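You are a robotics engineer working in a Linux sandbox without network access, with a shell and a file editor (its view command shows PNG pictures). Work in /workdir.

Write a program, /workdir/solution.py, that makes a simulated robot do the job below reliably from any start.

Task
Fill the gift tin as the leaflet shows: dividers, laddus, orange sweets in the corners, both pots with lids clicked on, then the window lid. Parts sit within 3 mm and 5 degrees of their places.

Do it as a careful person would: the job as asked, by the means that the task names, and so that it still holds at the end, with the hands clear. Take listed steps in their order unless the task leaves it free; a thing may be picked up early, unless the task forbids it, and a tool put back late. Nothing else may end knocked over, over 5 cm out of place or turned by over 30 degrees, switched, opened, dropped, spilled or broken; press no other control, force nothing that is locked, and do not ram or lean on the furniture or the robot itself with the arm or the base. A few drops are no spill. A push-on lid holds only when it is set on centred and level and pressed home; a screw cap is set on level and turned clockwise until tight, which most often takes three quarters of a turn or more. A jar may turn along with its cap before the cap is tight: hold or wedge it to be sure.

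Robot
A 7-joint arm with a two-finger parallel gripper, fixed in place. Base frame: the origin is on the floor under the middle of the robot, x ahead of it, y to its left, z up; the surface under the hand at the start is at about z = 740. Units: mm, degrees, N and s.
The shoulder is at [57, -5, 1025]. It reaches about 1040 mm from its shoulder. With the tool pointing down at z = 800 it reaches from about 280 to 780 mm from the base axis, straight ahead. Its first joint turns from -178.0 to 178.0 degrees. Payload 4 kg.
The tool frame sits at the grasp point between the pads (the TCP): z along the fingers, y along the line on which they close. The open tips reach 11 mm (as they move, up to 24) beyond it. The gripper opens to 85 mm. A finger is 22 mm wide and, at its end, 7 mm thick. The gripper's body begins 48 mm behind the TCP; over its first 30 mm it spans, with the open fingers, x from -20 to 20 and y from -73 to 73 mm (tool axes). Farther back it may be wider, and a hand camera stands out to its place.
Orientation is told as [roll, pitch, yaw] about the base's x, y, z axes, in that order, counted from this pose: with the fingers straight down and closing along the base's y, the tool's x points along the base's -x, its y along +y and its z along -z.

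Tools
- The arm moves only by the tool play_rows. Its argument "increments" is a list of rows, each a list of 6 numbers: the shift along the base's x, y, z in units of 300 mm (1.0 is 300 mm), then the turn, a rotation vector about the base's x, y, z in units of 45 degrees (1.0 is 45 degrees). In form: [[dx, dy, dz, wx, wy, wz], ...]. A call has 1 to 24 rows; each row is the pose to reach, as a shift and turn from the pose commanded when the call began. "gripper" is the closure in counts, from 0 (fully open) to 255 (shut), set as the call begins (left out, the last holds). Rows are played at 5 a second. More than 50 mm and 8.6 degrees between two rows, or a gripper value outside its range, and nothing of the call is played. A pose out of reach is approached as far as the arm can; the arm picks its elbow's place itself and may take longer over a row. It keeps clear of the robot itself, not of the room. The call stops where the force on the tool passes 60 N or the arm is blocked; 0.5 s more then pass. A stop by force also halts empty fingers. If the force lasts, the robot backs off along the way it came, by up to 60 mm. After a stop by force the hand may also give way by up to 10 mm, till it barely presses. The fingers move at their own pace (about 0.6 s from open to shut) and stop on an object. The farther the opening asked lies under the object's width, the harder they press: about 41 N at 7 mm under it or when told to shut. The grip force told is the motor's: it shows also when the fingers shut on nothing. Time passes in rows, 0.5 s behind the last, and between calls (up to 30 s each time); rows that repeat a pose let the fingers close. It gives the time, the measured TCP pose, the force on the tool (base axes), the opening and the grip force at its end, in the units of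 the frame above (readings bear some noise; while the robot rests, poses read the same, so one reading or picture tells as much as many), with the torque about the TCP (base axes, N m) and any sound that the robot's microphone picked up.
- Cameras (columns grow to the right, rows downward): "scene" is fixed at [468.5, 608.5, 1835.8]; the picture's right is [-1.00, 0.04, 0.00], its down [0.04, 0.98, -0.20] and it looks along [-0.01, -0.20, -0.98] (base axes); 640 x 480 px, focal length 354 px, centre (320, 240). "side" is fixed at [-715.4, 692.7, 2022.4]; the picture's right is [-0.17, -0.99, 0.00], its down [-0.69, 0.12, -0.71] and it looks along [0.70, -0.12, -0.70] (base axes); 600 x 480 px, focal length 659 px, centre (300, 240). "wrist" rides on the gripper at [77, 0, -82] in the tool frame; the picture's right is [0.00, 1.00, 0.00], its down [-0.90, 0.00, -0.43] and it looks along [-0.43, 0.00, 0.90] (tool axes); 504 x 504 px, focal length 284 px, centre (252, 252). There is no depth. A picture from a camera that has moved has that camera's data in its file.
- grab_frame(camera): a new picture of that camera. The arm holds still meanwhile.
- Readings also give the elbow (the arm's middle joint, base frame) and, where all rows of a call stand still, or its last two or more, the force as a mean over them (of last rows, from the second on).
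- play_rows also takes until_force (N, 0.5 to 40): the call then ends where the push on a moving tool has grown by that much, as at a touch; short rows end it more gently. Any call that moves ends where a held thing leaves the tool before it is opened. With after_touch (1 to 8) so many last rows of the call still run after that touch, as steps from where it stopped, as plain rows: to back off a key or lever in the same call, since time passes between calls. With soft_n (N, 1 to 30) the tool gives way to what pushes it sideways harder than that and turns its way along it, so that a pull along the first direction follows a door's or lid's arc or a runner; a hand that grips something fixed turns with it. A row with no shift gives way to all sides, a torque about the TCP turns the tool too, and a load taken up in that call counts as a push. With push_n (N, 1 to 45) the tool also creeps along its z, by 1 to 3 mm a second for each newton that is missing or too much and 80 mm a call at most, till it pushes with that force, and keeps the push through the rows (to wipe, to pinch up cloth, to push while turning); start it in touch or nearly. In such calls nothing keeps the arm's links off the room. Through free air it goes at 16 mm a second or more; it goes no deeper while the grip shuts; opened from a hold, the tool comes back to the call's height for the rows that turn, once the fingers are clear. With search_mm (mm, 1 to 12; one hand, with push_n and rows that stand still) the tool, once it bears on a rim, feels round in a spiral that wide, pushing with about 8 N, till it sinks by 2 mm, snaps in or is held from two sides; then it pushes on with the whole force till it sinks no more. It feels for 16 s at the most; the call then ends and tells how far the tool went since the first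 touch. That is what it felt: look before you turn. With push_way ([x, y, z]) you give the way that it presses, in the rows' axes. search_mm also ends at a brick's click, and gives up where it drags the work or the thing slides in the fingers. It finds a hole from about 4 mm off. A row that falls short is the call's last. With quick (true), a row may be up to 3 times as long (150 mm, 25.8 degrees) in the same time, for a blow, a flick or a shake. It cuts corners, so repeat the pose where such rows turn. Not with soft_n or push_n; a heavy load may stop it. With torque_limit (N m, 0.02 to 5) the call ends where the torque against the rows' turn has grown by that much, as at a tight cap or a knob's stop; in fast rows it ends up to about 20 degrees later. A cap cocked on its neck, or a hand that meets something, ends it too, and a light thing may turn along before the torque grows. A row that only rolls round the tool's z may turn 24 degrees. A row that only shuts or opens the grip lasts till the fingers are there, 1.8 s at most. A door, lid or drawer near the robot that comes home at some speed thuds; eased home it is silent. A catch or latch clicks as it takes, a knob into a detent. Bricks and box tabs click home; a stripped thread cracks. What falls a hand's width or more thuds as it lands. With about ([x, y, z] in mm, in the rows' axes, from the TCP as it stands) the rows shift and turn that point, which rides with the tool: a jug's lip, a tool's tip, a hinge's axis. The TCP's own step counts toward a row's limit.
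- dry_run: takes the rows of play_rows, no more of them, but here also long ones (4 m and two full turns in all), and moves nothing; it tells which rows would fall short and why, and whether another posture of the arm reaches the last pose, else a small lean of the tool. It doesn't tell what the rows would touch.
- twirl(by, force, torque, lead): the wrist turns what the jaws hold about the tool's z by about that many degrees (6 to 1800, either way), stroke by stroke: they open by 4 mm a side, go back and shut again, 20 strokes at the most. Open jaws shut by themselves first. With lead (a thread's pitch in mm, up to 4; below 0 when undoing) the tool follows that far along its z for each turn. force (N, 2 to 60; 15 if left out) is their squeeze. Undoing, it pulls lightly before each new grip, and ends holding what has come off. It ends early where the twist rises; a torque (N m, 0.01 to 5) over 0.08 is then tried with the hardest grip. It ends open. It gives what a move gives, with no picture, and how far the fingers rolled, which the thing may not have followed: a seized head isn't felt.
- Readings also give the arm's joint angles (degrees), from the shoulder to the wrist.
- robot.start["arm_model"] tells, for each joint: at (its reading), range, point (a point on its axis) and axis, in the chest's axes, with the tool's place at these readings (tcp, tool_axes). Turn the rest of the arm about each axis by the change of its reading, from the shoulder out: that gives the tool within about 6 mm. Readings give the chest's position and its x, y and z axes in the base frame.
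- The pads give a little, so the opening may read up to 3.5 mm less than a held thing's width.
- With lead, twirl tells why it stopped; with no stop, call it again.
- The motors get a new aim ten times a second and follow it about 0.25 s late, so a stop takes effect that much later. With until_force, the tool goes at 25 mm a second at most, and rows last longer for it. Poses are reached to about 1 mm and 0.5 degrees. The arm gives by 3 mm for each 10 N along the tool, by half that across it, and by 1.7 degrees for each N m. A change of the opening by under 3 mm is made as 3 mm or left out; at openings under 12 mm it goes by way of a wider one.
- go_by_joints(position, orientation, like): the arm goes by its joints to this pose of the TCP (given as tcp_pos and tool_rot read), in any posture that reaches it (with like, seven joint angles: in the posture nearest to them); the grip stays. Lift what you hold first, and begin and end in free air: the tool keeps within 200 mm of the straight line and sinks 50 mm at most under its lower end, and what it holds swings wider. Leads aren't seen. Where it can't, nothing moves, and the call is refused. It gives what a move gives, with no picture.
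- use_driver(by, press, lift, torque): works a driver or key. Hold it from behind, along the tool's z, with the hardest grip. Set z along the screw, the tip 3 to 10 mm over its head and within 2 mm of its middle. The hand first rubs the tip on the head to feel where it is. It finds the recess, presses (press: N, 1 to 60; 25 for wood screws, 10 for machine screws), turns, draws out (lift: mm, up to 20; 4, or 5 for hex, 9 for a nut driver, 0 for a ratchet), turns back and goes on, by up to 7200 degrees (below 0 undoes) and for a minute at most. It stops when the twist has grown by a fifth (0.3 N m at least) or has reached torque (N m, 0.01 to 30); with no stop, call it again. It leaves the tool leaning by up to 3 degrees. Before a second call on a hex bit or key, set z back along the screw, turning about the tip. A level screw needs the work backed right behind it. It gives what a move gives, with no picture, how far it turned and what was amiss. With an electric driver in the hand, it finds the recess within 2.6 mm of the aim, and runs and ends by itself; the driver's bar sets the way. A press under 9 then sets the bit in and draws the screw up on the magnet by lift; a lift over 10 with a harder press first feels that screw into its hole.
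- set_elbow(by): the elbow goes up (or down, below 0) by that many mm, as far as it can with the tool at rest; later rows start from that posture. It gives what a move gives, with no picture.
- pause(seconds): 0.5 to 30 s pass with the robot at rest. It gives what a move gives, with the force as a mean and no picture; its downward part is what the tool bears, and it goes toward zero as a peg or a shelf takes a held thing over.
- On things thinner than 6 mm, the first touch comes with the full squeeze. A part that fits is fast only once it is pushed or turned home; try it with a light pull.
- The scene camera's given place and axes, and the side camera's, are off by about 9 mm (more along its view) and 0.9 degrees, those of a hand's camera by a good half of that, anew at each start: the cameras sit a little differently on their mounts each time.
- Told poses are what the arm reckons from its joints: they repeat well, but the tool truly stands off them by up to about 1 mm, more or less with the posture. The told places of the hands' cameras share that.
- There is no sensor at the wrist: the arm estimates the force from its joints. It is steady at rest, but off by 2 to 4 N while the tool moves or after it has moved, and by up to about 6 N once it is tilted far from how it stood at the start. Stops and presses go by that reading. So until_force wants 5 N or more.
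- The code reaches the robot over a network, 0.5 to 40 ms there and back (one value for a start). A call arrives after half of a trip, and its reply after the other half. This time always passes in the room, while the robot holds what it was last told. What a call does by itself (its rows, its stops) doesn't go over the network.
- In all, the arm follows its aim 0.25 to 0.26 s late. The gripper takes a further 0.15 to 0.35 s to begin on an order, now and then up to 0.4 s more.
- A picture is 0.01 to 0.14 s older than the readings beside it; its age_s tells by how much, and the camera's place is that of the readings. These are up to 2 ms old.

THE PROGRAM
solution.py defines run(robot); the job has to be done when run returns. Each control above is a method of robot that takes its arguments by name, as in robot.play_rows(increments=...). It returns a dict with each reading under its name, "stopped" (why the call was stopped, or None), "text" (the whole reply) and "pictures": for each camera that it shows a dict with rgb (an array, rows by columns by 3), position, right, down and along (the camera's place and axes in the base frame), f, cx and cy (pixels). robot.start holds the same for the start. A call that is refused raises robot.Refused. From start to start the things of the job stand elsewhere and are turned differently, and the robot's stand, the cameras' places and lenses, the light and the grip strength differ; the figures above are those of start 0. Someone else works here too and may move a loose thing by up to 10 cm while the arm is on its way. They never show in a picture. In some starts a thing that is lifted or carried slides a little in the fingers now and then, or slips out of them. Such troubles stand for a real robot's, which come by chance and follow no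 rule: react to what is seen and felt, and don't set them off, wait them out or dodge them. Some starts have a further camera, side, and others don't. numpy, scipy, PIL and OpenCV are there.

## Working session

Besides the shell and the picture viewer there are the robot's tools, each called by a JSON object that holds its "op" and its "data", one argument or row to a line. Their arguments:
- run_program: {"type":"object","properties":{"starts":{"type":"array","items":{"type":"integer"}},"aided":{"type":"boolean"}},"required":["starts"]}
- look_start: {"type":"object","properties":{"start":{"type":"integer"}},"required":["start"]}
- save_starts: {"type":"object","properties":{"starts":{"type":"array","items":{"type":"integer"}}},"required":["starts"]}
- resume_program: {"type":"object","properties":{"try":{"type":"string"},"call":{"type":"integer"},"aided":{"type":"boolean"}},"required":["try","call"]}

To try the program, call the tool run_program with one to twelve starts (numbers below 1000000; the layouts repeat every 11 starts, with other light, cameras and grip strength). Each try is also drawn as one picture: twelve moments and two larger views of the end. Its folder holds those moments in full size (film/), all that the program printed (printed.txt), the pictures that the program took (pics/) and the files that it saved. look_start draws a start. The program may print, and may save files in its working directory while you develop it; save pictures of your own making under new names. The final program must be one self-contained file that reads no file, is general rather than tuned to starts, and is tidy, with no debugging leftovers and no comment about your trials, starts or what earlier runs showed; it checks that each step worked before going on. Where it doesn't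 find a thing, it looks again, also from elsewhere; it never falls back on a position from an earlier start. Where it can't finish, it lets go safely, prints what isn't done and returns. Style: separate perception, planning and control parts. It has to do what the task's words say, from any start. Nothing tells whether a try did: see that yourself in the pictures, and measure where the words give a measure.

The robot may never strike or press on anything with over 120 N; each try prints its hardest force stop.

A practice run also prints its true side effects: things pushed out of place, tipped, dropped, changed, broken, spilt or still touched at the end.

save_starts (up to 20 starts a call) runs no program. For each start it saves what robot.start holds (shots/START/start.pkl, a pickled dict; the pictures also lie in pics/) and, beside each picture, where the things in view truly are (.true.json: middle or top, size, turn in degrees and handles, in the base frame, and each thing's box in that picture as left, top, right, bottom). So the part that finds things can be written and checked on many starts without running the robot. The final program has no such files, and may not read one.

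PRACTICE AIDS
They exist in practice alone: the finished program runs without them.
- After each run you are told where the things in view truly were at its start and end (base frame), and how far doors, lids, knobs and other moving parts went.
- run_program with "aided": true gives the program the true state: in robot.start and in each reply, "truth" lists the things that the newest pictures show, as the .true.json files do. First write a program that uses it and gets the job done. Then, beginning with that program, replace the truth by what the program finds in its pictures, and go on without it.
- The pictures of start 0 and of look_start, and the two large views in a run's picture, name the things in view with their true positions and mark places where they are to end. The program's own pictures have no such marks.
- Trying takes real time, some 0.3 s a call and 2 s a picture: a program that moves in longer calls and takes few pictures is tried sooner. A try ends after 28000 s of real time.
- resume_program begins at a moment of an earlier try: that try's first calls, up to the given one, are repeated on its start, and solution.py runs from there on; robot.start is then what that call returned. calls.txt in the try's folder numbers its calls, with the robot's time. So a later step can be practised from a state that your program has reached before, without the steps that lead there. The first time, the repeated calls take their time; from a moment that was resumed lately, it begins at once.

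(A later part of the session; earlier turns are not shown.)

```bash
cd /workdir && cat src/22_outlines* src/23_finders* src/24_measuring*
```

```text
# ----------------------------------------------------------------------------------------------
# Perception: outlines. An outline gives, for an eye in the thing's own frame, rows of
# point (3), tangent (3), outward direction (3) and the colour contrast across the edge (3).
# ----------------------------------------------------------------------------------------------

X_AXIS, Y_AXIS = np.eye(3)[:2]
DARKER, BRIGHTER = (-0.3, -0.6, -0.6), (0.6, 0.6, 0.3)
WARMER, REDDER, YELLOWER = (0.9, -0.3, -0.5), (0.8, -0.8, 0.0), (0.2, 0.7, -0.9)
CREAMIER, GREENER, PALER = (0.8, 0.3, -1.0), (-1.0, 1.3, -0.5), (0.1, 0.2, 0.7)


def edge_rows(points, tangents, outward, contrast):
    return np.hstack(np.broadcast_arrays(points, tangents, outward, contrast)).astype(float)


def line(start, end, outward, contrast, count):
    points = np.linspace(start, end, count)
    return edge_rows(points, unit(points[-1] - points[0]), outward, contrast)


def circle(radius, height, count=48):
    angles = np.arange(count) * 2 * np.pi / count
    return np.c_[radius * np.cos(angles), radius * np.sin(angles), np.broadcast_to(height, count)]


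def ring(radius, height, contrast):
    outward = circle(1, 0)
    return edge_rows(circle(radius, height), np.cross(UP, outward), outward, contrast)


def lathe(profile):
    """Points on a round body with this list of (radius, height)."""
    return np.vstack([circle(radius, height) for radius, height in profile])


def silhouette(points, contrast, eye):
    """The edges of a convex body as the eye sees it."""
    sight = unit(points.mean(0) - eye)
    first = unit(np.cross(sight, Y_AXIS if abs(sight[1]) < 0.9 else X_AXIS))
    outward = circle(1, 0)[:, :2] @ np.array([first, np.cross(sight, first)])
    rays = (points - eye) / ((points - eye) @ sight)[:, None]
    farthest = points[np.argmax(outward @ rays.T, axis=1)]
    return edge_rows(farthest, np.cross(sight, outward), outward, contrast)


def rectangle(half, height, contrast, count=20, inward=False):
    """The four sides of a level rectangle."""
    sides = []
    for axis, sign in itertools.product((0, 1), (1, -1)):
        normal, along = np.eye(3)[axis] * sign, np.eye(3)[1 - axis] * (half[1 - axis] - 6)
        middle = normal * half[axis] + UP * height
        sides.append(line(middle - along, middle + along, -normal if inward else normal, contrast, count))
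    return np.vstack(sides)


def facing(edges, eye):
    """How far the eye lies on the outward side of each edge."""
    return ((eye - edges[:, :3]) * edges[:, 6:9]).sum(1)




def block(half, height, contrast, eye):
    """The silhouette of a box that stands on the table."""
    edges = rectangle(half, height, contrast)
    edges[facing(edges, eye) > 0, 2] = 0
    return edges


def gripper_outline(eye):
    """The pads and the palm of the open gripper, as the hand camera sees them."""
    edges = []
    for s in (1, -1):
        edges += [
            line((-11.59, s * 42.93, -23), (-11.59, s * 42.93, 5), -X_AXIS, DARKER, 14),
            line((-6, s * 42.93, 11.58), (7, s * 42.93, 11.58), UP, DARKER, 8),
            line((11, s * 45.43, 7.5), (11, s * 48.43, 7.5), UP, DARKER, 5),
            line((11, s * 48.98, 4), (11, s * 48.98, 8.5), s * Y_AXIS, DARKER, 3),
            line((-11, s * 44.13, -26.38), (-11, s * 45.93, -26.38), -UP, DARKER, 3),
            line((10.02, s * 9.5, -48.55), (10.02, s * 14.5, -48.55), UP, DARKER, 6),
            line((10.02, s * 1.5, -50.26), (10.02, s * 7, -48.77), UP, DARKER, 6),
            line((10.02, s * 15.42, -49.55), (10.02, s * 15.42, -51.05), s * Y_AXIS, DARKER, 3),
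        ]
    return np.vstack(edges)


TIN_INNER_RIM = rectangle(TIN_INSIDE, RIM_HEIGHT, BRIGHTER, 24, inward=True)
TIN_OUTER_RIM = rectangle(TIN_OUTSIDE, RIM_HEIGHT, YELLOWER, 24)
FRAME_TOP = rectangle(FRAME_HALF, FRAME_HEIGHT, WARMER, 24)


def tin_outline(eye):
    beyond = -facing(FRAME_TOP, eye)
    return np.vstack([TIN_INNER_RIM[facing(TIN_INNER_RIM, eye) > 15],
                      TIN_OUTER_RIM[facing(TIN_OUTER_RIM, eye) < -5],
                      FRAME_TOP[(beyond > 5) & (beyond < 0.9 * (eye[2] - FRAME_HEIGHT))]])


def rack_outline(eye):
    return block(RACK_HALF, RACK_HEIGHT, WARMER, eye)


def window_lid_outline(eye):
    ribbon = [line((s * RIBBON_HALF, t * 22, LID_HEIGHT + 1), (s * RIBBON_HALF, t * 58, LID_HEIGHT + 1),
                   s * X_AXIS, YELLOWER, 6) for s in (1, -1) for t in (1, -1)]
    return np.vstack([block(LID_HALF, LID_HEIGHT, REDDER, eye),
                      rectangle(WINDOW_HALF, LID_HEIGHT, REDDER, inward=True)] + ribbon)


def divider_outline(half, contrast, eye):
    """The top face of a divider."""
    side, top = DIVIDER_THICKNESS / 2, DIVIDER_HEIGHT
    edges = []
    for s in (1, -1):
        edges += [line((2 - half, s * side, top), (half - 2, s * side, top), s * Y_AXIS, contrast, 40),
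                  line((s * half, -0.5, top), (s * half, 0.5, top), s * X_AXIS, contrast, 4)]
    return np.vstack(edges)


def pot_outline(eye):
    """The rim of an open pot, and the powder where the rim doesn't hide its edge."""
    inner = ring(16.45, 32, CREAMIER)
    inner[facing(inner, eye) < 0, 2] = 29.5
    return np.vstack([inner, ring(18.25, 32, BRIGHTER)])


LADDU_BODY = lathe([(18.5 * np.cos(a), 18.4 + 18.5 * np.sin(a)) for a in np.radians(range(-40, 61, 10))])
ORANGE_BODY = lathe([(17.8, 12.6), (17.8, 28.1), (13, 33)])
POT_LID_BODY = lathe([(20.8, 0), (20.8, 8.56)])


@dataclass(frozen=True)
class Kind:
    """A kind of thing: how it looks, its half sizes, and the height at which it shows its colour."""

    name: str
    colour: str
    outline: object
    half: tuple
    height: float
    shows_at: float
    is_round: bool = False


TIN = Kind("tin", "gold", tin_outline, FRAME_HALF, RIM_HEIGHT, 20)
RACK = Kind("rack", "brown", rack_outline, RACK_HALF, RACK_HEIGHT, RACK_HEIGHT)
LEAFLET = Kind("leaflet", "white", None, (LEAFLET_HALF, 0), LEAFLET_HEIGHT, 0)
WINDOW_LID = Kind("window lid", "red", window_lid_outline, LID_HALF, KNOB_TOP, LID_HEIGHT)
LONG_DIVIDER = Kind("long divider", "cream", partial(divider_outline, 101.5, PALER), (101.5, 1.5), 20, 20)
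SHORT_DIVIDER = Kind("short divider", "green", partial(divider_outline, 76.0, GREENER), (76.0, 1.5), 20, 20)
POT = Kind("pot", "powder", pot_outline, (20, 20), 32, 30, True)
POT_LID = Kind("pot lid", "green", partial(silhouette, POT_LID_BODY, GREENER), (20.8, 20.8), 8.6, 6, True)
LADDU = Kind("laddu", "cream", partial(silhouette, LADDU_BODY, CREAMIER), (19, 19), 38, 20, True)
ORANGE = Kind("orange sweet", "orange", partial(silhouette, ORANGE_BODY, WARMER), (19, 19), 37, 24, True)
# ----------------------------------------------------------------------------------------------
# Perception: rough finding. A picture's colours are laid flat on a level plane and compared with
# a pattern: a list of (colour, weight, region), with regions given in the thing's own frame.
# ----------------------------------------------------------------------------------------------

def box(half_x, half_y, middle_y=0.0):
    return lambda x, y: (np.abs(x) <= half_x) & (np.abs(y - middle_y) <= half_y)


def disc(radius):
    return lambda x, y: np.hypot(x, y) <= radius


def between(inner, outer):
    return lambda x, y: outer(x, y) & ~inner(x, y)


def round_pattern(colour, inner, outer):
    return [(colour, 1, disc(inner)), (colour, -1, between(disc(outer), disc(outer + 6)))]


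PATTERNS = {
    TIN: [("gold", 1, box(102, 77)), ("gold", -1, between(box(110, 85), box(135, 110))),
          ("table", -1, box(122, 97))],
    RACK: [("brown", 1.2, box(*RACK_HALF)), ("brown", -1.2, between(box(54, 70), box(72, 84))),
           ("table", -0.5, box(*RACK_HALF))],
    LEAFLET: [("white", 0.7, box(LEAFLET_HALF, 10, 10)), ("table", 0.3, box(LEAFLET_HALF, 12, -15)),
              ("white", -0.7, box(LEAFLET_HALF, 12, -15)), ("red", 0.8, box(160, 20, 45)),
              ("white", -0.3, between(box(LEAFLET_HALF + 5, 10, 10), box(LEAFLET_HALF + 45, 10, 10)))],
    WINDOW_LID: [("red", 1, between(box(*WINDOW_HALF), box(*LID_HALF))), ("red", -0.5, box(80, 55)),
                 ("red", -0.5, between(box(114, 88), box(130, 104))), ("gold", 0.3, box(6, 80))],
    POT: round_pattern("powder", 15, 18),
    POT_LID: round_pattern("green", 19, 24),
    LADDU: round_pattern("cream", 17, 21),
    ORANGE: round_pattern("orange", 17, 22),
}


def spot(kind, view, middle, reach, foot, least=0.45):
    """Rough poses, the best first, of things of this kind within reach of a place."""
    step = 1.5 if kind.is_round else 3.0 if reach < 400 else 4.0
    ticks, own = span(reach, step), span(step * round((np.hypot(*kind.half) + 50) / step), step)
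    x, y = np.meshgrid(middle[0] + ticks, middle[1] + ticks)
    pixels = view.project(np.dstack([x, y, np.full_like(x, foot + kind.shows_at)]))
    flat = {colour: view.sample(view.mask(colour) * view.clear, pixels) for colour, _, _ in PATTERNS[kind]}
    yaws = [0] if kind.is_round else np.arange(0, 360 if kind is LEAFLET else 180, 4)
    best, best_yaw = np.full(x.shape, -np.inf), np.zeros(x.shape)
    for yaw in yaws:
        u, v = np.moveaxis(np.dstack(np.meshgrid(own, own)) @ turn("z", yaw)[:2, :2], -1, 0)
        kernels = dict.fromkeys(flat, 0)
        for colour, weight, region in PATTERNS[kind]:
            kernels[colour] = kernels[colour] + weight * region(u, v) / region(u, v).sum()
        score = sum(cv2.filter2D(flat[c], -1, kernels[c], borderType=cv2.BORDER_CONSTANT) for c in flat)
        best, best_yaw = np.maximum(best, score), np.where(score > best, yaw, best_yaw)
    poses = []
    while best.max() > least and len(poses) < 20:
        peak = np.unravel_index(np.argmax(best), best.shape)
        poses.append(level(x[peak], y[peak], foot, best_yaw[peak]))
        best[np.hypot(x - x[peak], y - y[peak]) < 1.6 * kind.half[0]] = -np.inf
    return poses
# ----------------------------------------------------------------------------------------------
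# Perception: measuring. A spread tells how far a pose may be off, along and about its own axes.
# ----------------------------------------------------------------------------------------------

FIXED = 0.01


def sightings_of(outline, views, rough):
    return [Sighting(view, outline, lambda x, near=inverse(view.camera) @ rough: near @ nudge(x), view.clear)
            for view in views]


def refine(outline, views, rough, spread, reaches=(6, 3, 2), search=None):
    """The pose near a rough one that the pictures show, and the fit that backs it."""
    sightings = sightings_of(outline, views, rough)
    x = np.zeros(6) if search is None else search_edges(sightings[-1], np.zeros(6), search)
    fit = fit_edges(sightings, x, np.array(spread, float), reaches)
    return rough @ nudge(fit.x), fit


def gripper_sighting(view):
    return Sighting(view, gripper_outline, lambda x: inverse(CAMERA_MOUNT @ nudge(x[:6])))


def mount_from_gripper(view):
    """How the hand camera sits off its mount, from a picture of the open gripper."""
    sighting = gripper_sighting(view)
    x = search_edges(sighting, np.zeros(6), [span(16, 2), span(16, 2), span(18, 3), [0], [0], [0]])
    return fit_edges([sighting], x, np.array([20, 20, 20, 0.5, 0.5, 0.5]))


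def mount_and_tin(views, mount_error, tin):
    """The camera's error and the tin's pose, fitted together to pictures from several sides."""
    def tin_at(x):
        return tin @ level(*x[6:])

    def tin_in_camera(view, x):
        return inverse(view.tool @ CAMERA_MOUNT @ nudge(x[:6])) @ tin_at(x)

    sightings = [gripper_sighting(view) for view in views]
    sightings += [Sighting(view, tin_outline, partial(tin_in_camera, view), view.clear) for view in views]
    fit = fit_edges(sightings, np.r_[mount_error, np.zeros(4)], np.array([3, 3, 3, 1, 1, 1, 5, 5, 5, 3]), (5, 3, 2))
    return fit.x[:6], tin_at(fit.x), fit


def colour_share(view, colour, points):
    """The share of these points, of those in plain sight, that has this colour."""
    pixels = view.project(points)
    pixels = pixels[view.shows(pixels, view.clear)]
    return float(view.sample(view.mask(colour), pixels[None]).mean()) if len(pixels) else 0.0


def row_direction(poses):
    """The direction of the long rows of things that stand in a grid."""
    places = np.array([pose[0, 3] + 1j * pose[1, 3] for pose in poses])
    steps = (places[:, None] - places).ravel()
    steps = steps[(np.abs(steps) > 45) & (np.abs(steps) < 80)]
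    angle = np.angle(np.sum(steps ** 4)) / 4
    laid = places * np.exp(-1j * angle)
    return np.degrees(angle) + (0 if laid.real.std() > laid.imag.std() else 90)


class Eyes:
    """The cameras, with their colour balance and the hand camera's true place."""

    def __init__(self, robot, arm):
        self.robot, self.arm = robot, arm
        self.mount_error = np.zeros(6)
        self.gains = {}
        self.fixed_cameras = [name for name in ("scene", "side") if name in robot.start["pictures"]]

    def _grab(self, name):
        picture = self.robot.grab_frame(camera=name)["pictures"][name]
        gains = colour_gains(picture["rgb"])
        self.gains[name] = self.gains.get(name, np.ones(3)) if gains is None else gains
        return picture

    def fixed(self, name="scene"):
        picture = self._grab(name)
        axes = np.c_[picture["right"], picture["down"], picture["along"]]
        return View(picture, frame(picture["position"], axes), self.gains[name])

    def wrist(self):
        self.arm.rest()
        picture = self._grab("wrist")
        return View(picture, self.arm.pose @ self.mount, self.gains["wrist"], self.arm.pose, self.arm.gap)

    @property
    def mount(self):
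        return CAMERA_MOUNT @ nudge(self.mount_error)
```

```bash
cd /workdir && cat src/30_planning* src/31_grips* src/40_control* src/50_job*
```

```text
# ----------------------------------------------------------------------------------------------
# Planning: obstacles, reach and routes. The hand's heading is the side on which its camera rides;
# a lean points the fingers that way.
# ----------------------------------------------------------------------------------------------

WRIST_BEHIND_TCP, WRIST_REACH, HEADING_RANGE = 309.4, 712.0, 135.0
CARRY_HEIGHT = 62.0


def hand_rotation(heading, lean=0.0):
    return turn("z", heading) @ turn("y", -lean) @ np.diag([1.0, -1.0, -1.0])


def heading_of(tool):
    return wrap(yaw_of(tool) + 180)


def lean_of(tool):
    return np.degrees(np.arctan2(tool[2, 0], -tool[2, 2]))


def finger_points(gap):
    """Points on both fingers, in the tool frame."""
    points = []
    for back, thickness in ((0, 7.3), (6, 9), (14, 13), (24, 17), (36, 21)):
        across = gap / 2 + np.linspace(0, thickness, 4)
        points.append(box_corners(span(11, 2.75), np.r_[across, -across], [tip_reach(gap) - back]))
    return np.vstack(points)


def hand_points(gap):
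    """Points on the fingers, the palm, the hand camera and the wrist, in the tool frame."""
    return np.vstack([finger_points(gap),
                      box_corners((-20, 0, 20), np.linspace(-1, 1, 7) * (50 + gap / 3.7), (-48, -78)),
                      box_corners((55, 80, 105), (-26, 0, 26), (-68, -115)),
                      box_corners((-46, 20, 90), (-46, 0, 46), (-130, -190, -260))])


@dataclass
class Obstacle:
    """Something that stands on the table: a box, a cylinder, or a board that rises along its y."""

    pose: np.ndarray
    half: tuple
    height: float
    is_round: bool = False
    slope: float = None

    def top(self, points, margin):
        """Its height under each point that comes within the margin."""
        x, y, _ = apply(inverse(self.pose), points).T
        if self.is_round:
            within = np.hypot(x, y) < self.half[0] + margin
        else:
            within = np.hypot(np.maximum(np.abs(x) - self.half[0], 0),
                              np.maximum(np.abs(y) - self.half[1], 0)) < margin
        height = self.height
        if self.slope:
            height = np.minimum(height, (y + self.half[1] + margin) * self.slope)
        return np.where(within, self.pose[2, 3] + height, -np.inf)


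def obstacle_of(kind, pose):
    if kind is LEAFLET:
        return Obstacle(pose @ level(0, 110, 0), (LEAFLET_HALF, 110), LEAFLET_HEIGHT,
                        slope=LEAFLET_HEIGHT / LEAFLET_DEPTH)
    return Obstacle(pose, kind.half, kind.height, kind.is_round)


def tin_obstacles(tin):
    """The frame and the four walls of the tin."""
    (a, b), (c, d) = TIN_INSIDE, TIN_OUTSIDE
    obstacles = []
    for s in (1, -1):
        obstacles += [Obstacle(tin @ level(s * (a + c) / 2, 0, 0), ((c - a) / 2, d), RIM_HEIGHT),
                      Obstacle(tin @ level(0, s * (b + d) / 2, 0), (c, (d - b) / 2), RIM_HEIGHT),
                      Obstacle(tin @ level(s * (FRAME_HALF[0] - 10), 0, 0), (10, FRAME_HALF[1]), FRAME_HEIGHT),
                      Obstacle(tin @ level(0, s * (FRAME_HALF[1] - 10), 0), (FRAME_HALF[0], 10), FRAME_HEIGHT)]
    return obstacles


def intrusion(points, obstacles, margin):
    """How far these points have to rise to be clear of the obstacles."""
    return max([0.0] + [np.max(obstacle.top(points, margin) - points[:, 2]) for obstacle in obstacles])


class Reach:
    """Where the arm can hold its tool, and the ways between such poses."""

    def __init__(self, start):
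        points = np.array(start["arm_model"]["point"])
        self.shoulder = np.array(start["chest position"]) + np.r_[points[0, :2], points[1, 2]]

    def polar(self, point):
        x, y = point[:2] - self.shoulder[:2]
        return np.hypot(x, y), np.degrees(np.arctan2(y, x))

    def point(self, radius, bearing, height):
        return np.r_[self.shoulder[:2], height] + turn("z", bearing)[:, 0] * radius

    def twist(self, tool):
        """The hand's heading, counted from straight away from the shoulder."""
        return wrap(heading_of(tool) - self.polar(tool[:3, 3])[1])

    def stretch(self, tool):
        return np.linalg.norm(tool[:3, 3] - WRIST_BEHIND_TCP * tool[:3, 2] - self.shoulder)

    def allows(self, *tools):
        return all(260 < self.stretch(t) < WRIST_REACH and abs(self.twist(t)) < HEADING_RANGE for t in tools)

    def route(self, start, goal, last_joint, is_clear):
        """Poses on an arc round the shoulder, drawn in where reach or an obstacle asks for it."""
        first, last = (np.r_[self.polar(t[:3, 3]), t[2, 3], self.twist(t), lean_of(t)] for t in (start, goal))
        first[3] = last_joint + wrap(first[3] - last_joint)
        change = last - first
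        length = np.linalg.norm(goal[:3, 3] - start[:3, 3])
        count = int(max(length / 36, np.hypot(change[1] + change[3], change[4]) / 6.3)) + 1
        poses = []
        for share in np.arange(1, count) / count:
            radius, bearing, height, twist, lean = first + change * (0.8 * share + 0.1 - 0.1 * np.cos(np.pi * share))
            for inward in np.arange(0, 200, 5):
                pose = frame(self.point(radius - inward, bearing, height), hand_rotation(bearing + twist, lean))
                if self.stretch(pose) < WRIST_REACH + 5 and is_clear(pose):
                    break
            poses.append(pose)
        return poses + [goal]
# ----------------------------------------------------------------------------------------------
# Planning: places in the tin, grips and view points
# ----------------------------------------------------------------------------------------------

def cells(columns, rows):
    return [level(column * CELL_PITCH, row * CELL_PITCH, TIN_FLOOR) for column in columns for row in rows]


POT_LID_SEAT = 26.0
PLACES = {
    LONG_DIVIDER: cells([0], (0.5, -0.5)),
    SHORT_DIVIDER: [place @ level(0, 0, 0, 90) for place in cells((0, 1, -1), [0])],
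    POT: cells((0.5, -0.5), [0]),
    POT_LID: [raised(place, POT_LID_SEAT) for place in cells((0.5, -0.5), [0])],
    LADDU: cells((0.5, -0.5), (1, -1)) + cells((1.5, -1.5), [0]),
    ORANGE: cells((1.5, -1.5), (1, -1)),
    WINDOW_LID: [level(0, 0, 13.0)],
}


@dataclass(frozen=True)
class Handling:
    """How a kind is held: the width between the pads, the openings asked to come near, to hold and
    to let go, the height of the finger tips over its foot, and how far ahead of its middle."""

    width: float
    approach: float
    squeeze: float
    release: float
    tips: float
    ahead: float = 0.0


HANDLING = {
    LONG_DIVIDER: Handling(3, 16, 0, 14, 9, 21),
    SHORT_DIVIDER: Handling(3, 16, 0, 14, 9),
    POT: Handling(38, 54, 33, 44, 21),
    POT_LID: Handling(41.6, 56, 34, 48, 2),
    LADDU: Handling(37, 54, 33, 42, 14.5),
    ORANGE: Handling(34, 52, 30, 39, 20),
    WINDOW_LID: Handling(26, 50, 0, 40, LID_HEIGHT + 3),
}


def grip_pose(kind, thing, heading, lean):
    """The tool's pose for holding a thing that stands upright."""
    handling, rotation = HANDLING[kind], hand_rotation(heading, lean)
    tipped = np.sin(np.radians(lean))
    tips = thing[:3, 3] + turn("z", heading) @ (handling.ahead + 12 * tipped, 0, handling.tips + 11 * tipped)
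    return frame(tips - rotation[:, 2] * tip_reach(handling.width), rotation)


def view_pose(reach, mount, target, distance, heading, is_clear, least_lean=10):
    """A tool pose from which the hand camera sees the target, clear of the fingers."""
    sight = mount[:3, :3] @ unit([0, -0.18, 1])
    for shorter, lean in itertools.product((1, 0.8, 0.6), range(least_lean, 66, 3)):
        rotation = hand_rotation(heading, lean)
        tool = frame(target - rotation @ (mount[:3, 3] + sight * distance / shorter), rotation)
        if reach.allows(tool) and is_clear(tool):
            return tool
    return None
# ----------------------------------------------------------------------------------------------
# Control
# ----------------------------------------------------------------------------------------------

ROW_UNITS, ROWS_PER_CALL, ROW_TURN = np.repeat([300.0, 45.0], 3), 24, 8.0


class Arm:
    """The robot's moves and its latest readings."""

    def __init__(self, robot):
        self.robot = robot
        self.asked_gap = OPEN_GAP
        self._note(robot.start)

    def _note(self, reply):
        rotation = Rotation.from_euler("xyz", reply["tool_rot"], degrees=True).as_matrix()
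        self.pose = frame(reply["tcp_pos"], rotation @ TOOL_DOWN)
        self.joints, self.gap = reply["joint angles"], reply["finger_gap"]
        self.force, self.stopped, self.text = np.array(reply["contact_force"]), reply["stopped"], reply["text"]

    def _play(self, poses, **options):
        rows = [(offset(self.pose, pose) / ROW_UNITS).tolist() for pose in poses]
        closure = int(np.clip(round(255 * (1 - self.asked_gap / OPEN_GAP)), 0, 255))
        self._note(self.robot.play_rows(increments=rows, gripper=closure, **options))

    def rest(self, seconds=0.5):
        self._note(self.robot.pause(seconds=seconds))

    def follow(self, waypoints, step=45.0, gap=None, **options):
        """Goes through the waypoints in rows of at most step mm; tells whether nothing stopped it."""
        self.asked_gap = self.asked_gap if gap is None else gap
        poses = []
        for start, goal in zip([self.pose] + waypoints, waypoints):
            way = offset(start, goal)
            count = int(max(np.linalg.norm(way[:3]) / step, np.linalg.norm(way[3:]) / min(ROW_TURN, step))) + 1
            poses += [moved(start, way * (i + 1) / count) for i in range(count)]
        while poses:
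            first = offset(self.pose, poses[0])
            if np.linalg.norm(first[:3]) > 49 or np.linalg.norm(first[3:]) > 8.5:
                poses.insert(0, moved(self.pose, first / 2))
                continue
            self._play(poses[:ROWS_PER_CALL], **options)
            poses = poses[ROWS_PER_CALL:]
            if self.stopped:
                return False
        return True

    def grip(self, gap):
        """Sets the opening and waits for the fingers."""
        self.asked_gap = gap
        self._play([self.pose] * 3)
        return self.gap

    def feel(self, goal, force=6.0, step=1.5):
        """Creeps toward the goal; tells whether it touched something on the way."""
        return not self.follow([goal], step, until_force=force)
# ----------------------------------------------------------------------------------------------
# The job
# ----------------------------------------------------------------------------------------------

class Mishap(Exception):
    """A step went wrong; it may be tried again."""


class Bench:
    """What is known about the things on the table, and the hand's ways among them."""

    def __init__(self, robot):
        self.arm = Arm(robot)
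        self.eyes = Eyes(robot, self.arm)
        self.reach = Reach(robot.start)
        self.table = TABLE_HEIGHT
        self.fixtures = {}
        self.load = np.zeros((0, 3))

    def clears_leaflet(self, tool, margin=20):
        if LEAFLET not in self.fixtures:
            return True
        points = apply(tool, hand_points(self.arm.asked_gap))
        return intrusion(points, [obstacle_of(LEAFLET, self.fixtures[LEAFLET])], margin) == 0

    def lifted(self, tool):
        """The pose, raised if need be till the hand and its load pass over everything."""
        lowest = apply(tool, np.vstack([finger_points(0), finger_points(OPEN_GAP), self.load]))[:, 2].min()
        return raised(tool, max(0.0, self.table + CARRY_HEIGHT - lowest))

    def travel(self, goal, gap=None):
        """Goes up, across and down to the goal; the opening changes once the hand is up."""
        arm, above = self.arm, self.lifted(goal)
        arrived = True
        if self.lifted(arm.pose)[2, 3] > arm.pose[2, 3] + 6:
            arrived = arm.follow([self.lifted(arm.pose)], 15)
        route = self.reach.route(arm.pose, above, arm.joints[6], self.clears_leaflet)
        if goal[2, 3] < above[2, 3] - 1:
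            route += [moved(above, offset(above, goal) * share) for share in (0.3, 0.6, 0.85, 1)]
        if not (arrived and arm.follow(route, gap=gap)):
            raise Mishap(f"the move was stopped ({arm.stopped})")

    def look(self, target, distance, twist=0.0, least_lean=10):
        """A picture of a place from the hand camera, with the fingers open."""
        heading = self.reach.polar(target)[1] + twist
        tool = view_pose(self.reach, self.eyes.mount, target, distance, heading,
                         lambda pose: self.clears_leaflet(pose, 35), least_lean)
        if tool is None:
            raise Mishap("no view point is within reach")
        self.travel(self.lifted(tool), OPEN_GAP)
        return self.eyes.wrist()

    def park(self, bearing):
        self.travel(frame(self.reach.point(330, bearing, self.table + 300), hand_rotation(bearing)), OPEN_GAP)

    def survey(self):
        self.park(self.reach.polar(self.arm.pose[:3, 3])[1])
        view = self.eyes.fixed()
        for kind in (TIN, RACK, LEAFLET, WINDOW_LID):
            self.fixtures[kind] = spot(kind, view, self.reach.shoulder, 1200, self.table, 0.4)[0]
        self.scene = view

    def calibrate(self):
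        tin = self.fixtures[TIN]
        views = [self.look(raised(tin, 20)[:3, 3], 230, twist, lean) for twist, lean in ((0, 12), (-90, 8), (90, 8))]
        self.eyes.mount_error = mount_from_gripper(views[0]).x
        for view in views:
            view.camera = view.tool @ self.eyes.mount
        tin = spot(TIN, views[0], tin[:3, 3], 200, self.table)[0]
        tin, _ = refine(tin_outline, views[:1], tin, (9, 9, 1, FIXED, FIXED, 3), (8, 4, 2),
                        [span(8, 1), span(8, 1), [0], [0], [0], span(3, 1)])
        self.eyes.mount_error, self.fixtures[TIN], fit = mount_and_tin(views, self.eyes.mount_error, tin)
        self.table = self.fixtures[TIN][2, 3]
        return fit
```

```bash
cd /workdir && cat dev/build.sh dev/debug.py dev/t1.py dev/ov.py dev/lib.py
```

```text
#!/bin/bash
# build.sh [extra files...]: solution.py = src/* + extras
cd /workdir
python - "$@" <<'P'
import glob,sys
parts=[open(f).read().rstrip('\n') for f in sorted(glob.glob('src/*.py'))+sys.argv[1:]]
text=parts[0]+'\n\n'+'\n\n\n'.join(parts[1:])+'\n'
open('solution.py','w').write(text); compile(text,'solution.py','exec')
P


# ---- practice-only tracing ----
import pickle as _pk, os as _os, time as _time
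np.set_printoptions(precision=2, suppress=True, linewidth=200)
_N = [0]
SAVE = True
_play0 = Arm._play
def _play(self, poses, **o):
    _play0(self, poses, **o)
    extra = [l for l in self.text.split('\n') if ':' not in l or l.split(':')[0] not in ('time','tcp_pos','tool_rot','contact_force','torque','finger_gap','gripper_force','joint angles','elbow','chest position','chest axes','mean force',"joints allow a turn about the tool's z of")]
    log(f'   play#{_CALLS[0]} n={len(poses)} {o} z={self.pose[2,3]:.1f} err', offset(poses[-1], self.pose), 'F', self.force, 'T', _LAST[0]['torque'], f'gap {self.gap}/{self.asked_gap:.1f} g{_LAST[0]["gripper_force"]}', 'q', ','.join(str(round(q)) for q in self.joints), self.stopped or '', [e for e in extra if e != self.stopped] or '')
Arm._play = _play
_CALLS = [0]; _LAST = [None]
class _Rob:
    def __init__(s, r): s.r = r; s.start = r.start; s.Refused = r.Refused
    def __getattr__(s, n):
        f = getattr(s.r, n)
        def g(**k):
            _CALLS[0] += 1; o = f(**k)
            if 'tcp_pos' in o: _LAST[0] = o
            return o
        return g
_LOG = open('log.txt', 'w')
def log(*a):
    print(*a, file=_LOG, flush=True)
_print0 = print
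def say(*a):
    _print0(*a); log(*a)
_wrist0, _fixed0 = Eyes.wrist, Eyes.fixed
def _keep(v, name):
    _N[0] += 1; v.n = _N[0]; log(f'   picture {v.n} {name} call#{_CALLS[0]}')
    if SAVE: _pk.dump(dict(rgb=np.uint8(np.clip(v.rgb, 0, 255)), f=v.focal, cx=v.centre[0]+.5, cy=v.centre[1]+.5, camera=v.camera, tool=v.tool, gap=v.gap), open(f'v{v.n:03d}.pkl', 'wb'))
    return v
Eyes.wrist = lambda s: _keep(_wrist0(s), 'wrist')
Eyes.fixed = lambda s, name='scene': _keep(_fixed0(s, name), name)
_refine0 = refine
_OVER = {}
def refine(outline, views, rough, spread, *a, **k):
    pose, fit = _refine0(outline, views, rough, spread, *a, **k)
    name = getattr(outline, '__name__', None) or outline.func.__name__
    log(f'   fit {name} v{[v.n for v in views]} x', fit.x, f'{fit.hits}/{fit.visible}', 'at', pose[:3, 3], f'{yaw_of(pose):.2f}')
    v = views[-1]
    _OVER.setdefault(v.n, []).append((sightings_of(outline, [v], pose)[0].edges(np.zeros(6))[2], rough, pose, name))
    _pk.dump(_OVER, open('over.pk', 'wb'))
    return pose, fit
def run(robot):
    robot = _Rob(robot); b = Bench(robot); arm = b.arm
    b.survey(); fit = b.calibrate(); tin = b.fixtures[TIN]; say(fit, tin[:3, 3])
    rack = b.fixtures[RACK]
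    v = b.look(raised(rack, 25)[:3, 3], 230)
    rack = spot(RACK, v, rack[:3, 3], 150, b.table, .35)[0]
    rack, fit = refine(rack_outline, [v], rack, (5, 5, FIXED, FIXED, FIXED, 3), (8, 4, 2))
    if abs(wrap(yaw_of(rack) - b.reach.polar(rack[:3, 3])[1])) > 90: rack = rack @ level(0, 0, 0, 180)
    slots = [rack @ level(0, y, RACK_FLOOR) for y in RACK_SLOTS]
    for kind in (LONG_DIVIDER, SHORT_DIVIDER):
        sh = [colour_share(v, kind.colour, apply(s, np.linspace((-70, 0, 20), (70, 0, 20), 40))) for s in slots]; log(sh)
        for slot, place in zip([s for s, q in zip(slots, sh) if q > .5], PLACES[kind]):
            h = HANDLING[kind]; heading = yaw_of(slot)
            lean = next(l for l in range(0, 60, 3) if b.reach.allows(raised(grip_pose(kind, slot, heading, l), 70)))
            b.travel(raised(grip_pose(kind, slot, heading, lean), 60), OPEN_GAP)
            w = b.eyes.wrist(); p, fit = refine(kind.outline, [w], slot, (5, 2, FIXED, FIXED, FIXED, 1), (4, 3, 2))
            g = grip_pose(kind, p, yaw_of(p), lean)
            arm.follow([raised(g, 40), raised(g, 22)], 10, gap=h.approach); arm.feel(g, 7, 3)
            arm.grip(0); held = inverse(arm.pose) @ p; log('held', offset(inverse(g) @ p, held)); held[1, 3] = 0
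            b.load = apply(held, box_corners((-100, 100), [0], [0]))
            arm.follow([raised(arm.pose, 20)], 5)
            place = min((tin @ place, tin @ place @ level(0, 0, 0, 180)), key=lambda q: abs(b.reach.twist(q @ inverse(held)) - 20))
            b.travel(raised(place @ inverse(held), 38))
            w = b.eyes.wrist()
            d, fit = refine(kind.outline, [w], w.tool @ held, (3, 1, FIXED, FIXED, FIXED, .5), (4, 3, 2))
            t2, fit = refine(tin_outline, [w], tin, (1, 1, .3, FIXED, FIXED, .3), (3, 2))
            goal = t2 @ inverse(tin) @ place @ inverse(d) @ w.tool
            arm.follow([raised(goal, 32)], 3)
            for up in (24, 14, -5):
                if arm.feel(raised(goal, up), 6, 1.0): break
            say(kind.name, lean, offset(goal, arm.pose))
            b.eyes.wrist(); arm.grip(h.release); b.load = np.zeros((0, 3)); arm.follow([raised(arm.pose, 30)], 8)
    b.look(raised(tin, 20)[:3, 3], 200)
    for kind in (LADDU, ORANGE, POT):
        foot = b.table + 4
        hints = spot(kind, b.scene, b.fixtures[TIN][:3, 3], 600, foot, .7)
        hint = min(hints, key=lambda p: b.reach.polar(p[:3, 3])[0])
        v = b.look(raised(hint, 20)[:3, 3], 200)
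        p = min(spot(kind, v, hint[:3, 3], 80, foot), key=lambda p: apart(p, hint))
        p, fit = refine(kind.outline, [v], p, (5, 5, .3, FIXED, FIXED, FIXED))
        h = HANDLING[kind]; heading = b.reach.polar(p[:3, 3])[1]
        lean = next(l for l in range(0, 60, 3) if b.reach.allows(raised(grip_pose(kind, p, heading, l), 70)))
        g = grip_pose(kind, p, heading, lean)
        b.travel(raised(g, 30), h.approach)
        for tips in (14, 18, 21, 24, 27, 30):
            arm.feel(raised(g, tips - h.tips), 7, 3); arm.grip(32); say(kind.name, lean, tips, arm.gap, _LAST[0]['gripper_force']); arm.grip(h.approach)
# ov.py run cols scale n n ... [crop=x,y,w,h]
exec(open('/workdir/dev/lib.py').read())
a=sys.argv; run=sorted(glob.glob(f'/workdir/runs/*{a[1]}'))[-1]; O=pickle.load(open(run+'/over.pk','rb')) if os.path.exists(run+'/over.pk') else {}
crop=[tuple(map(int,k[5:].split(','))) for k in a if k.startswith('crop=')]; raw='raw' in a
ns=[]
for k in a[4:]:
    if k[0].isdigit(): p=list(map(int,k.split('-'))); ns+=range(p[0],p[-1]+1)
ims=[]
for n in ns:
    im=draw(rv(run,n),[] if raw else [o[0] for o in O.get(n,[])],s=float(a[3]),rad=12,crop=(crop[0][:2],*crop[0][2:]) if crop else None).copy(); cv2.putText(im,str(n),(4,20),0,.7,(255,255,255),2); ims.append(im)
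sheet(ims,int(a[2]))
import pickle,glob,sys,os; sys.path.insert(0,"/workdir/dev")
for _f in sorted(glob.glob('/workdir/src/*.py')):
    exec(compile(open(_f).read(),_f,'exec'))
np.set_printoptions(precision=2,suppress=True,linewidth=200)
def draw(view,pts,cols=((255,0,0),(0,0,255),(255,0,255),(0,255,255),(255,255,0),(0,255,0)),s=2,crop=None,gamma=0.8,rad=16):
    im=cv2.resize(np.uint8(255*np.clip(view.rgb/255,0,1)**gamma),None,fx=s,fy=s,interpolation=cv2.INTER_CUBIC)
    for i,P in enumerate(pts):
        for p in P:
            if np.abs(p).max()<2000: cv2.circle(im,tuple(np.round(((p+.5)*s-.5)*16).astype(int)),rad,cols[i%len(cols)],-1,cv2.LINE_AA,4)
    if crop is not None:
        (x,y),w,h=crop; x=int(np.clip(x-w/2,0,view.size[0]-w)*s); y=int(np.clip(y-h/2,0,view.size[1]-h)*s); im=im[y:y+int(h*s),x:x+int(w*s)]
    return im
def sheet(ims,cols,out='/tmp/m1.png'):
    h=max(i.shape[0] for i in ims); w=max(i.shape[1] for i in ims)
    W=np.zeros((h*(-(-len(ims)//cols)),w*cols,3),np.uint8)
    for k,i in enumerate(ims): W[h*(k//cols):h*(k//cols)+i.shape[0],w*(k%cols):w*(k%cols)+i.shape[1]]=i
    cv2.imwrite(out,W[:,:,::-1])
def rawview(f,X):
    d=pickle.load(open(f,'rb')); C=np.c_[d['right'],d['down'],d['along']]
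    T=frame(d['p'],Rotation.from_matrix(C@CAMERA_MOUNT[:3,:3].T).as_matrix())
    g=colour_gains(d['rgb']); v=View(d,T@CAMERA_MOUNT@nudge(X),np.ones(3) if g is None else g,T,d['gap']); v.truth=d.get('truth'); return v
_J=pickle.load(open('/workdir/dev/joint.pk','rb')); JX={s:z[:6] for s,z in zip(_J[0],_J[4])}; JT={s:z[6:10] for s,z in zip(_J[0],_J[4])}
def jv(s,n): return rawview(f'/workdir/runs/005_start{s}/{n}.pkl',JX[s])
def tri(obs):
    A=np.zeros((3,3));b=np.zeros(3)
    for v,uv in obs:
        d=unit(v.camera[:3,:3]@np.r_[(np.array(uv)-v.centre)/v.focal,1]); M=np.eye(3)-np.outer(d,d); A+=M; b+=M@v.camera[:3,3]
    p=np.linalg.solve(A,b); return p,[float(np.linalg.norm(v.project(p)-uv).round(1)) for v,uv in obs]
JX[4]=np.array([4.09,3.57,-0.54,0.36,0.1,-0.37])
def v4(n): return rawview(f'/workdir/runs/004_start4/{n}.pkl',JX[4])
def startview(s,cam='scene'):
    o=pickle.load(open(f'/workdir/shots/{s}/start.pkl','rb')); p=o['pictures'].get(cam)
    if p is None: return None
    return View(p,frame(p['position'],np.c_[p['right'],p['down'],p['along']]),colour_gains(p['rgb']))
def rv(run,n):
    d=pickle.load(open(f'{run}/v{n:03d}.pkl','rb')); v=View(d,d['camera'],np.ones(3),d['tool'],d['gap']); v.n=n; return v
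```

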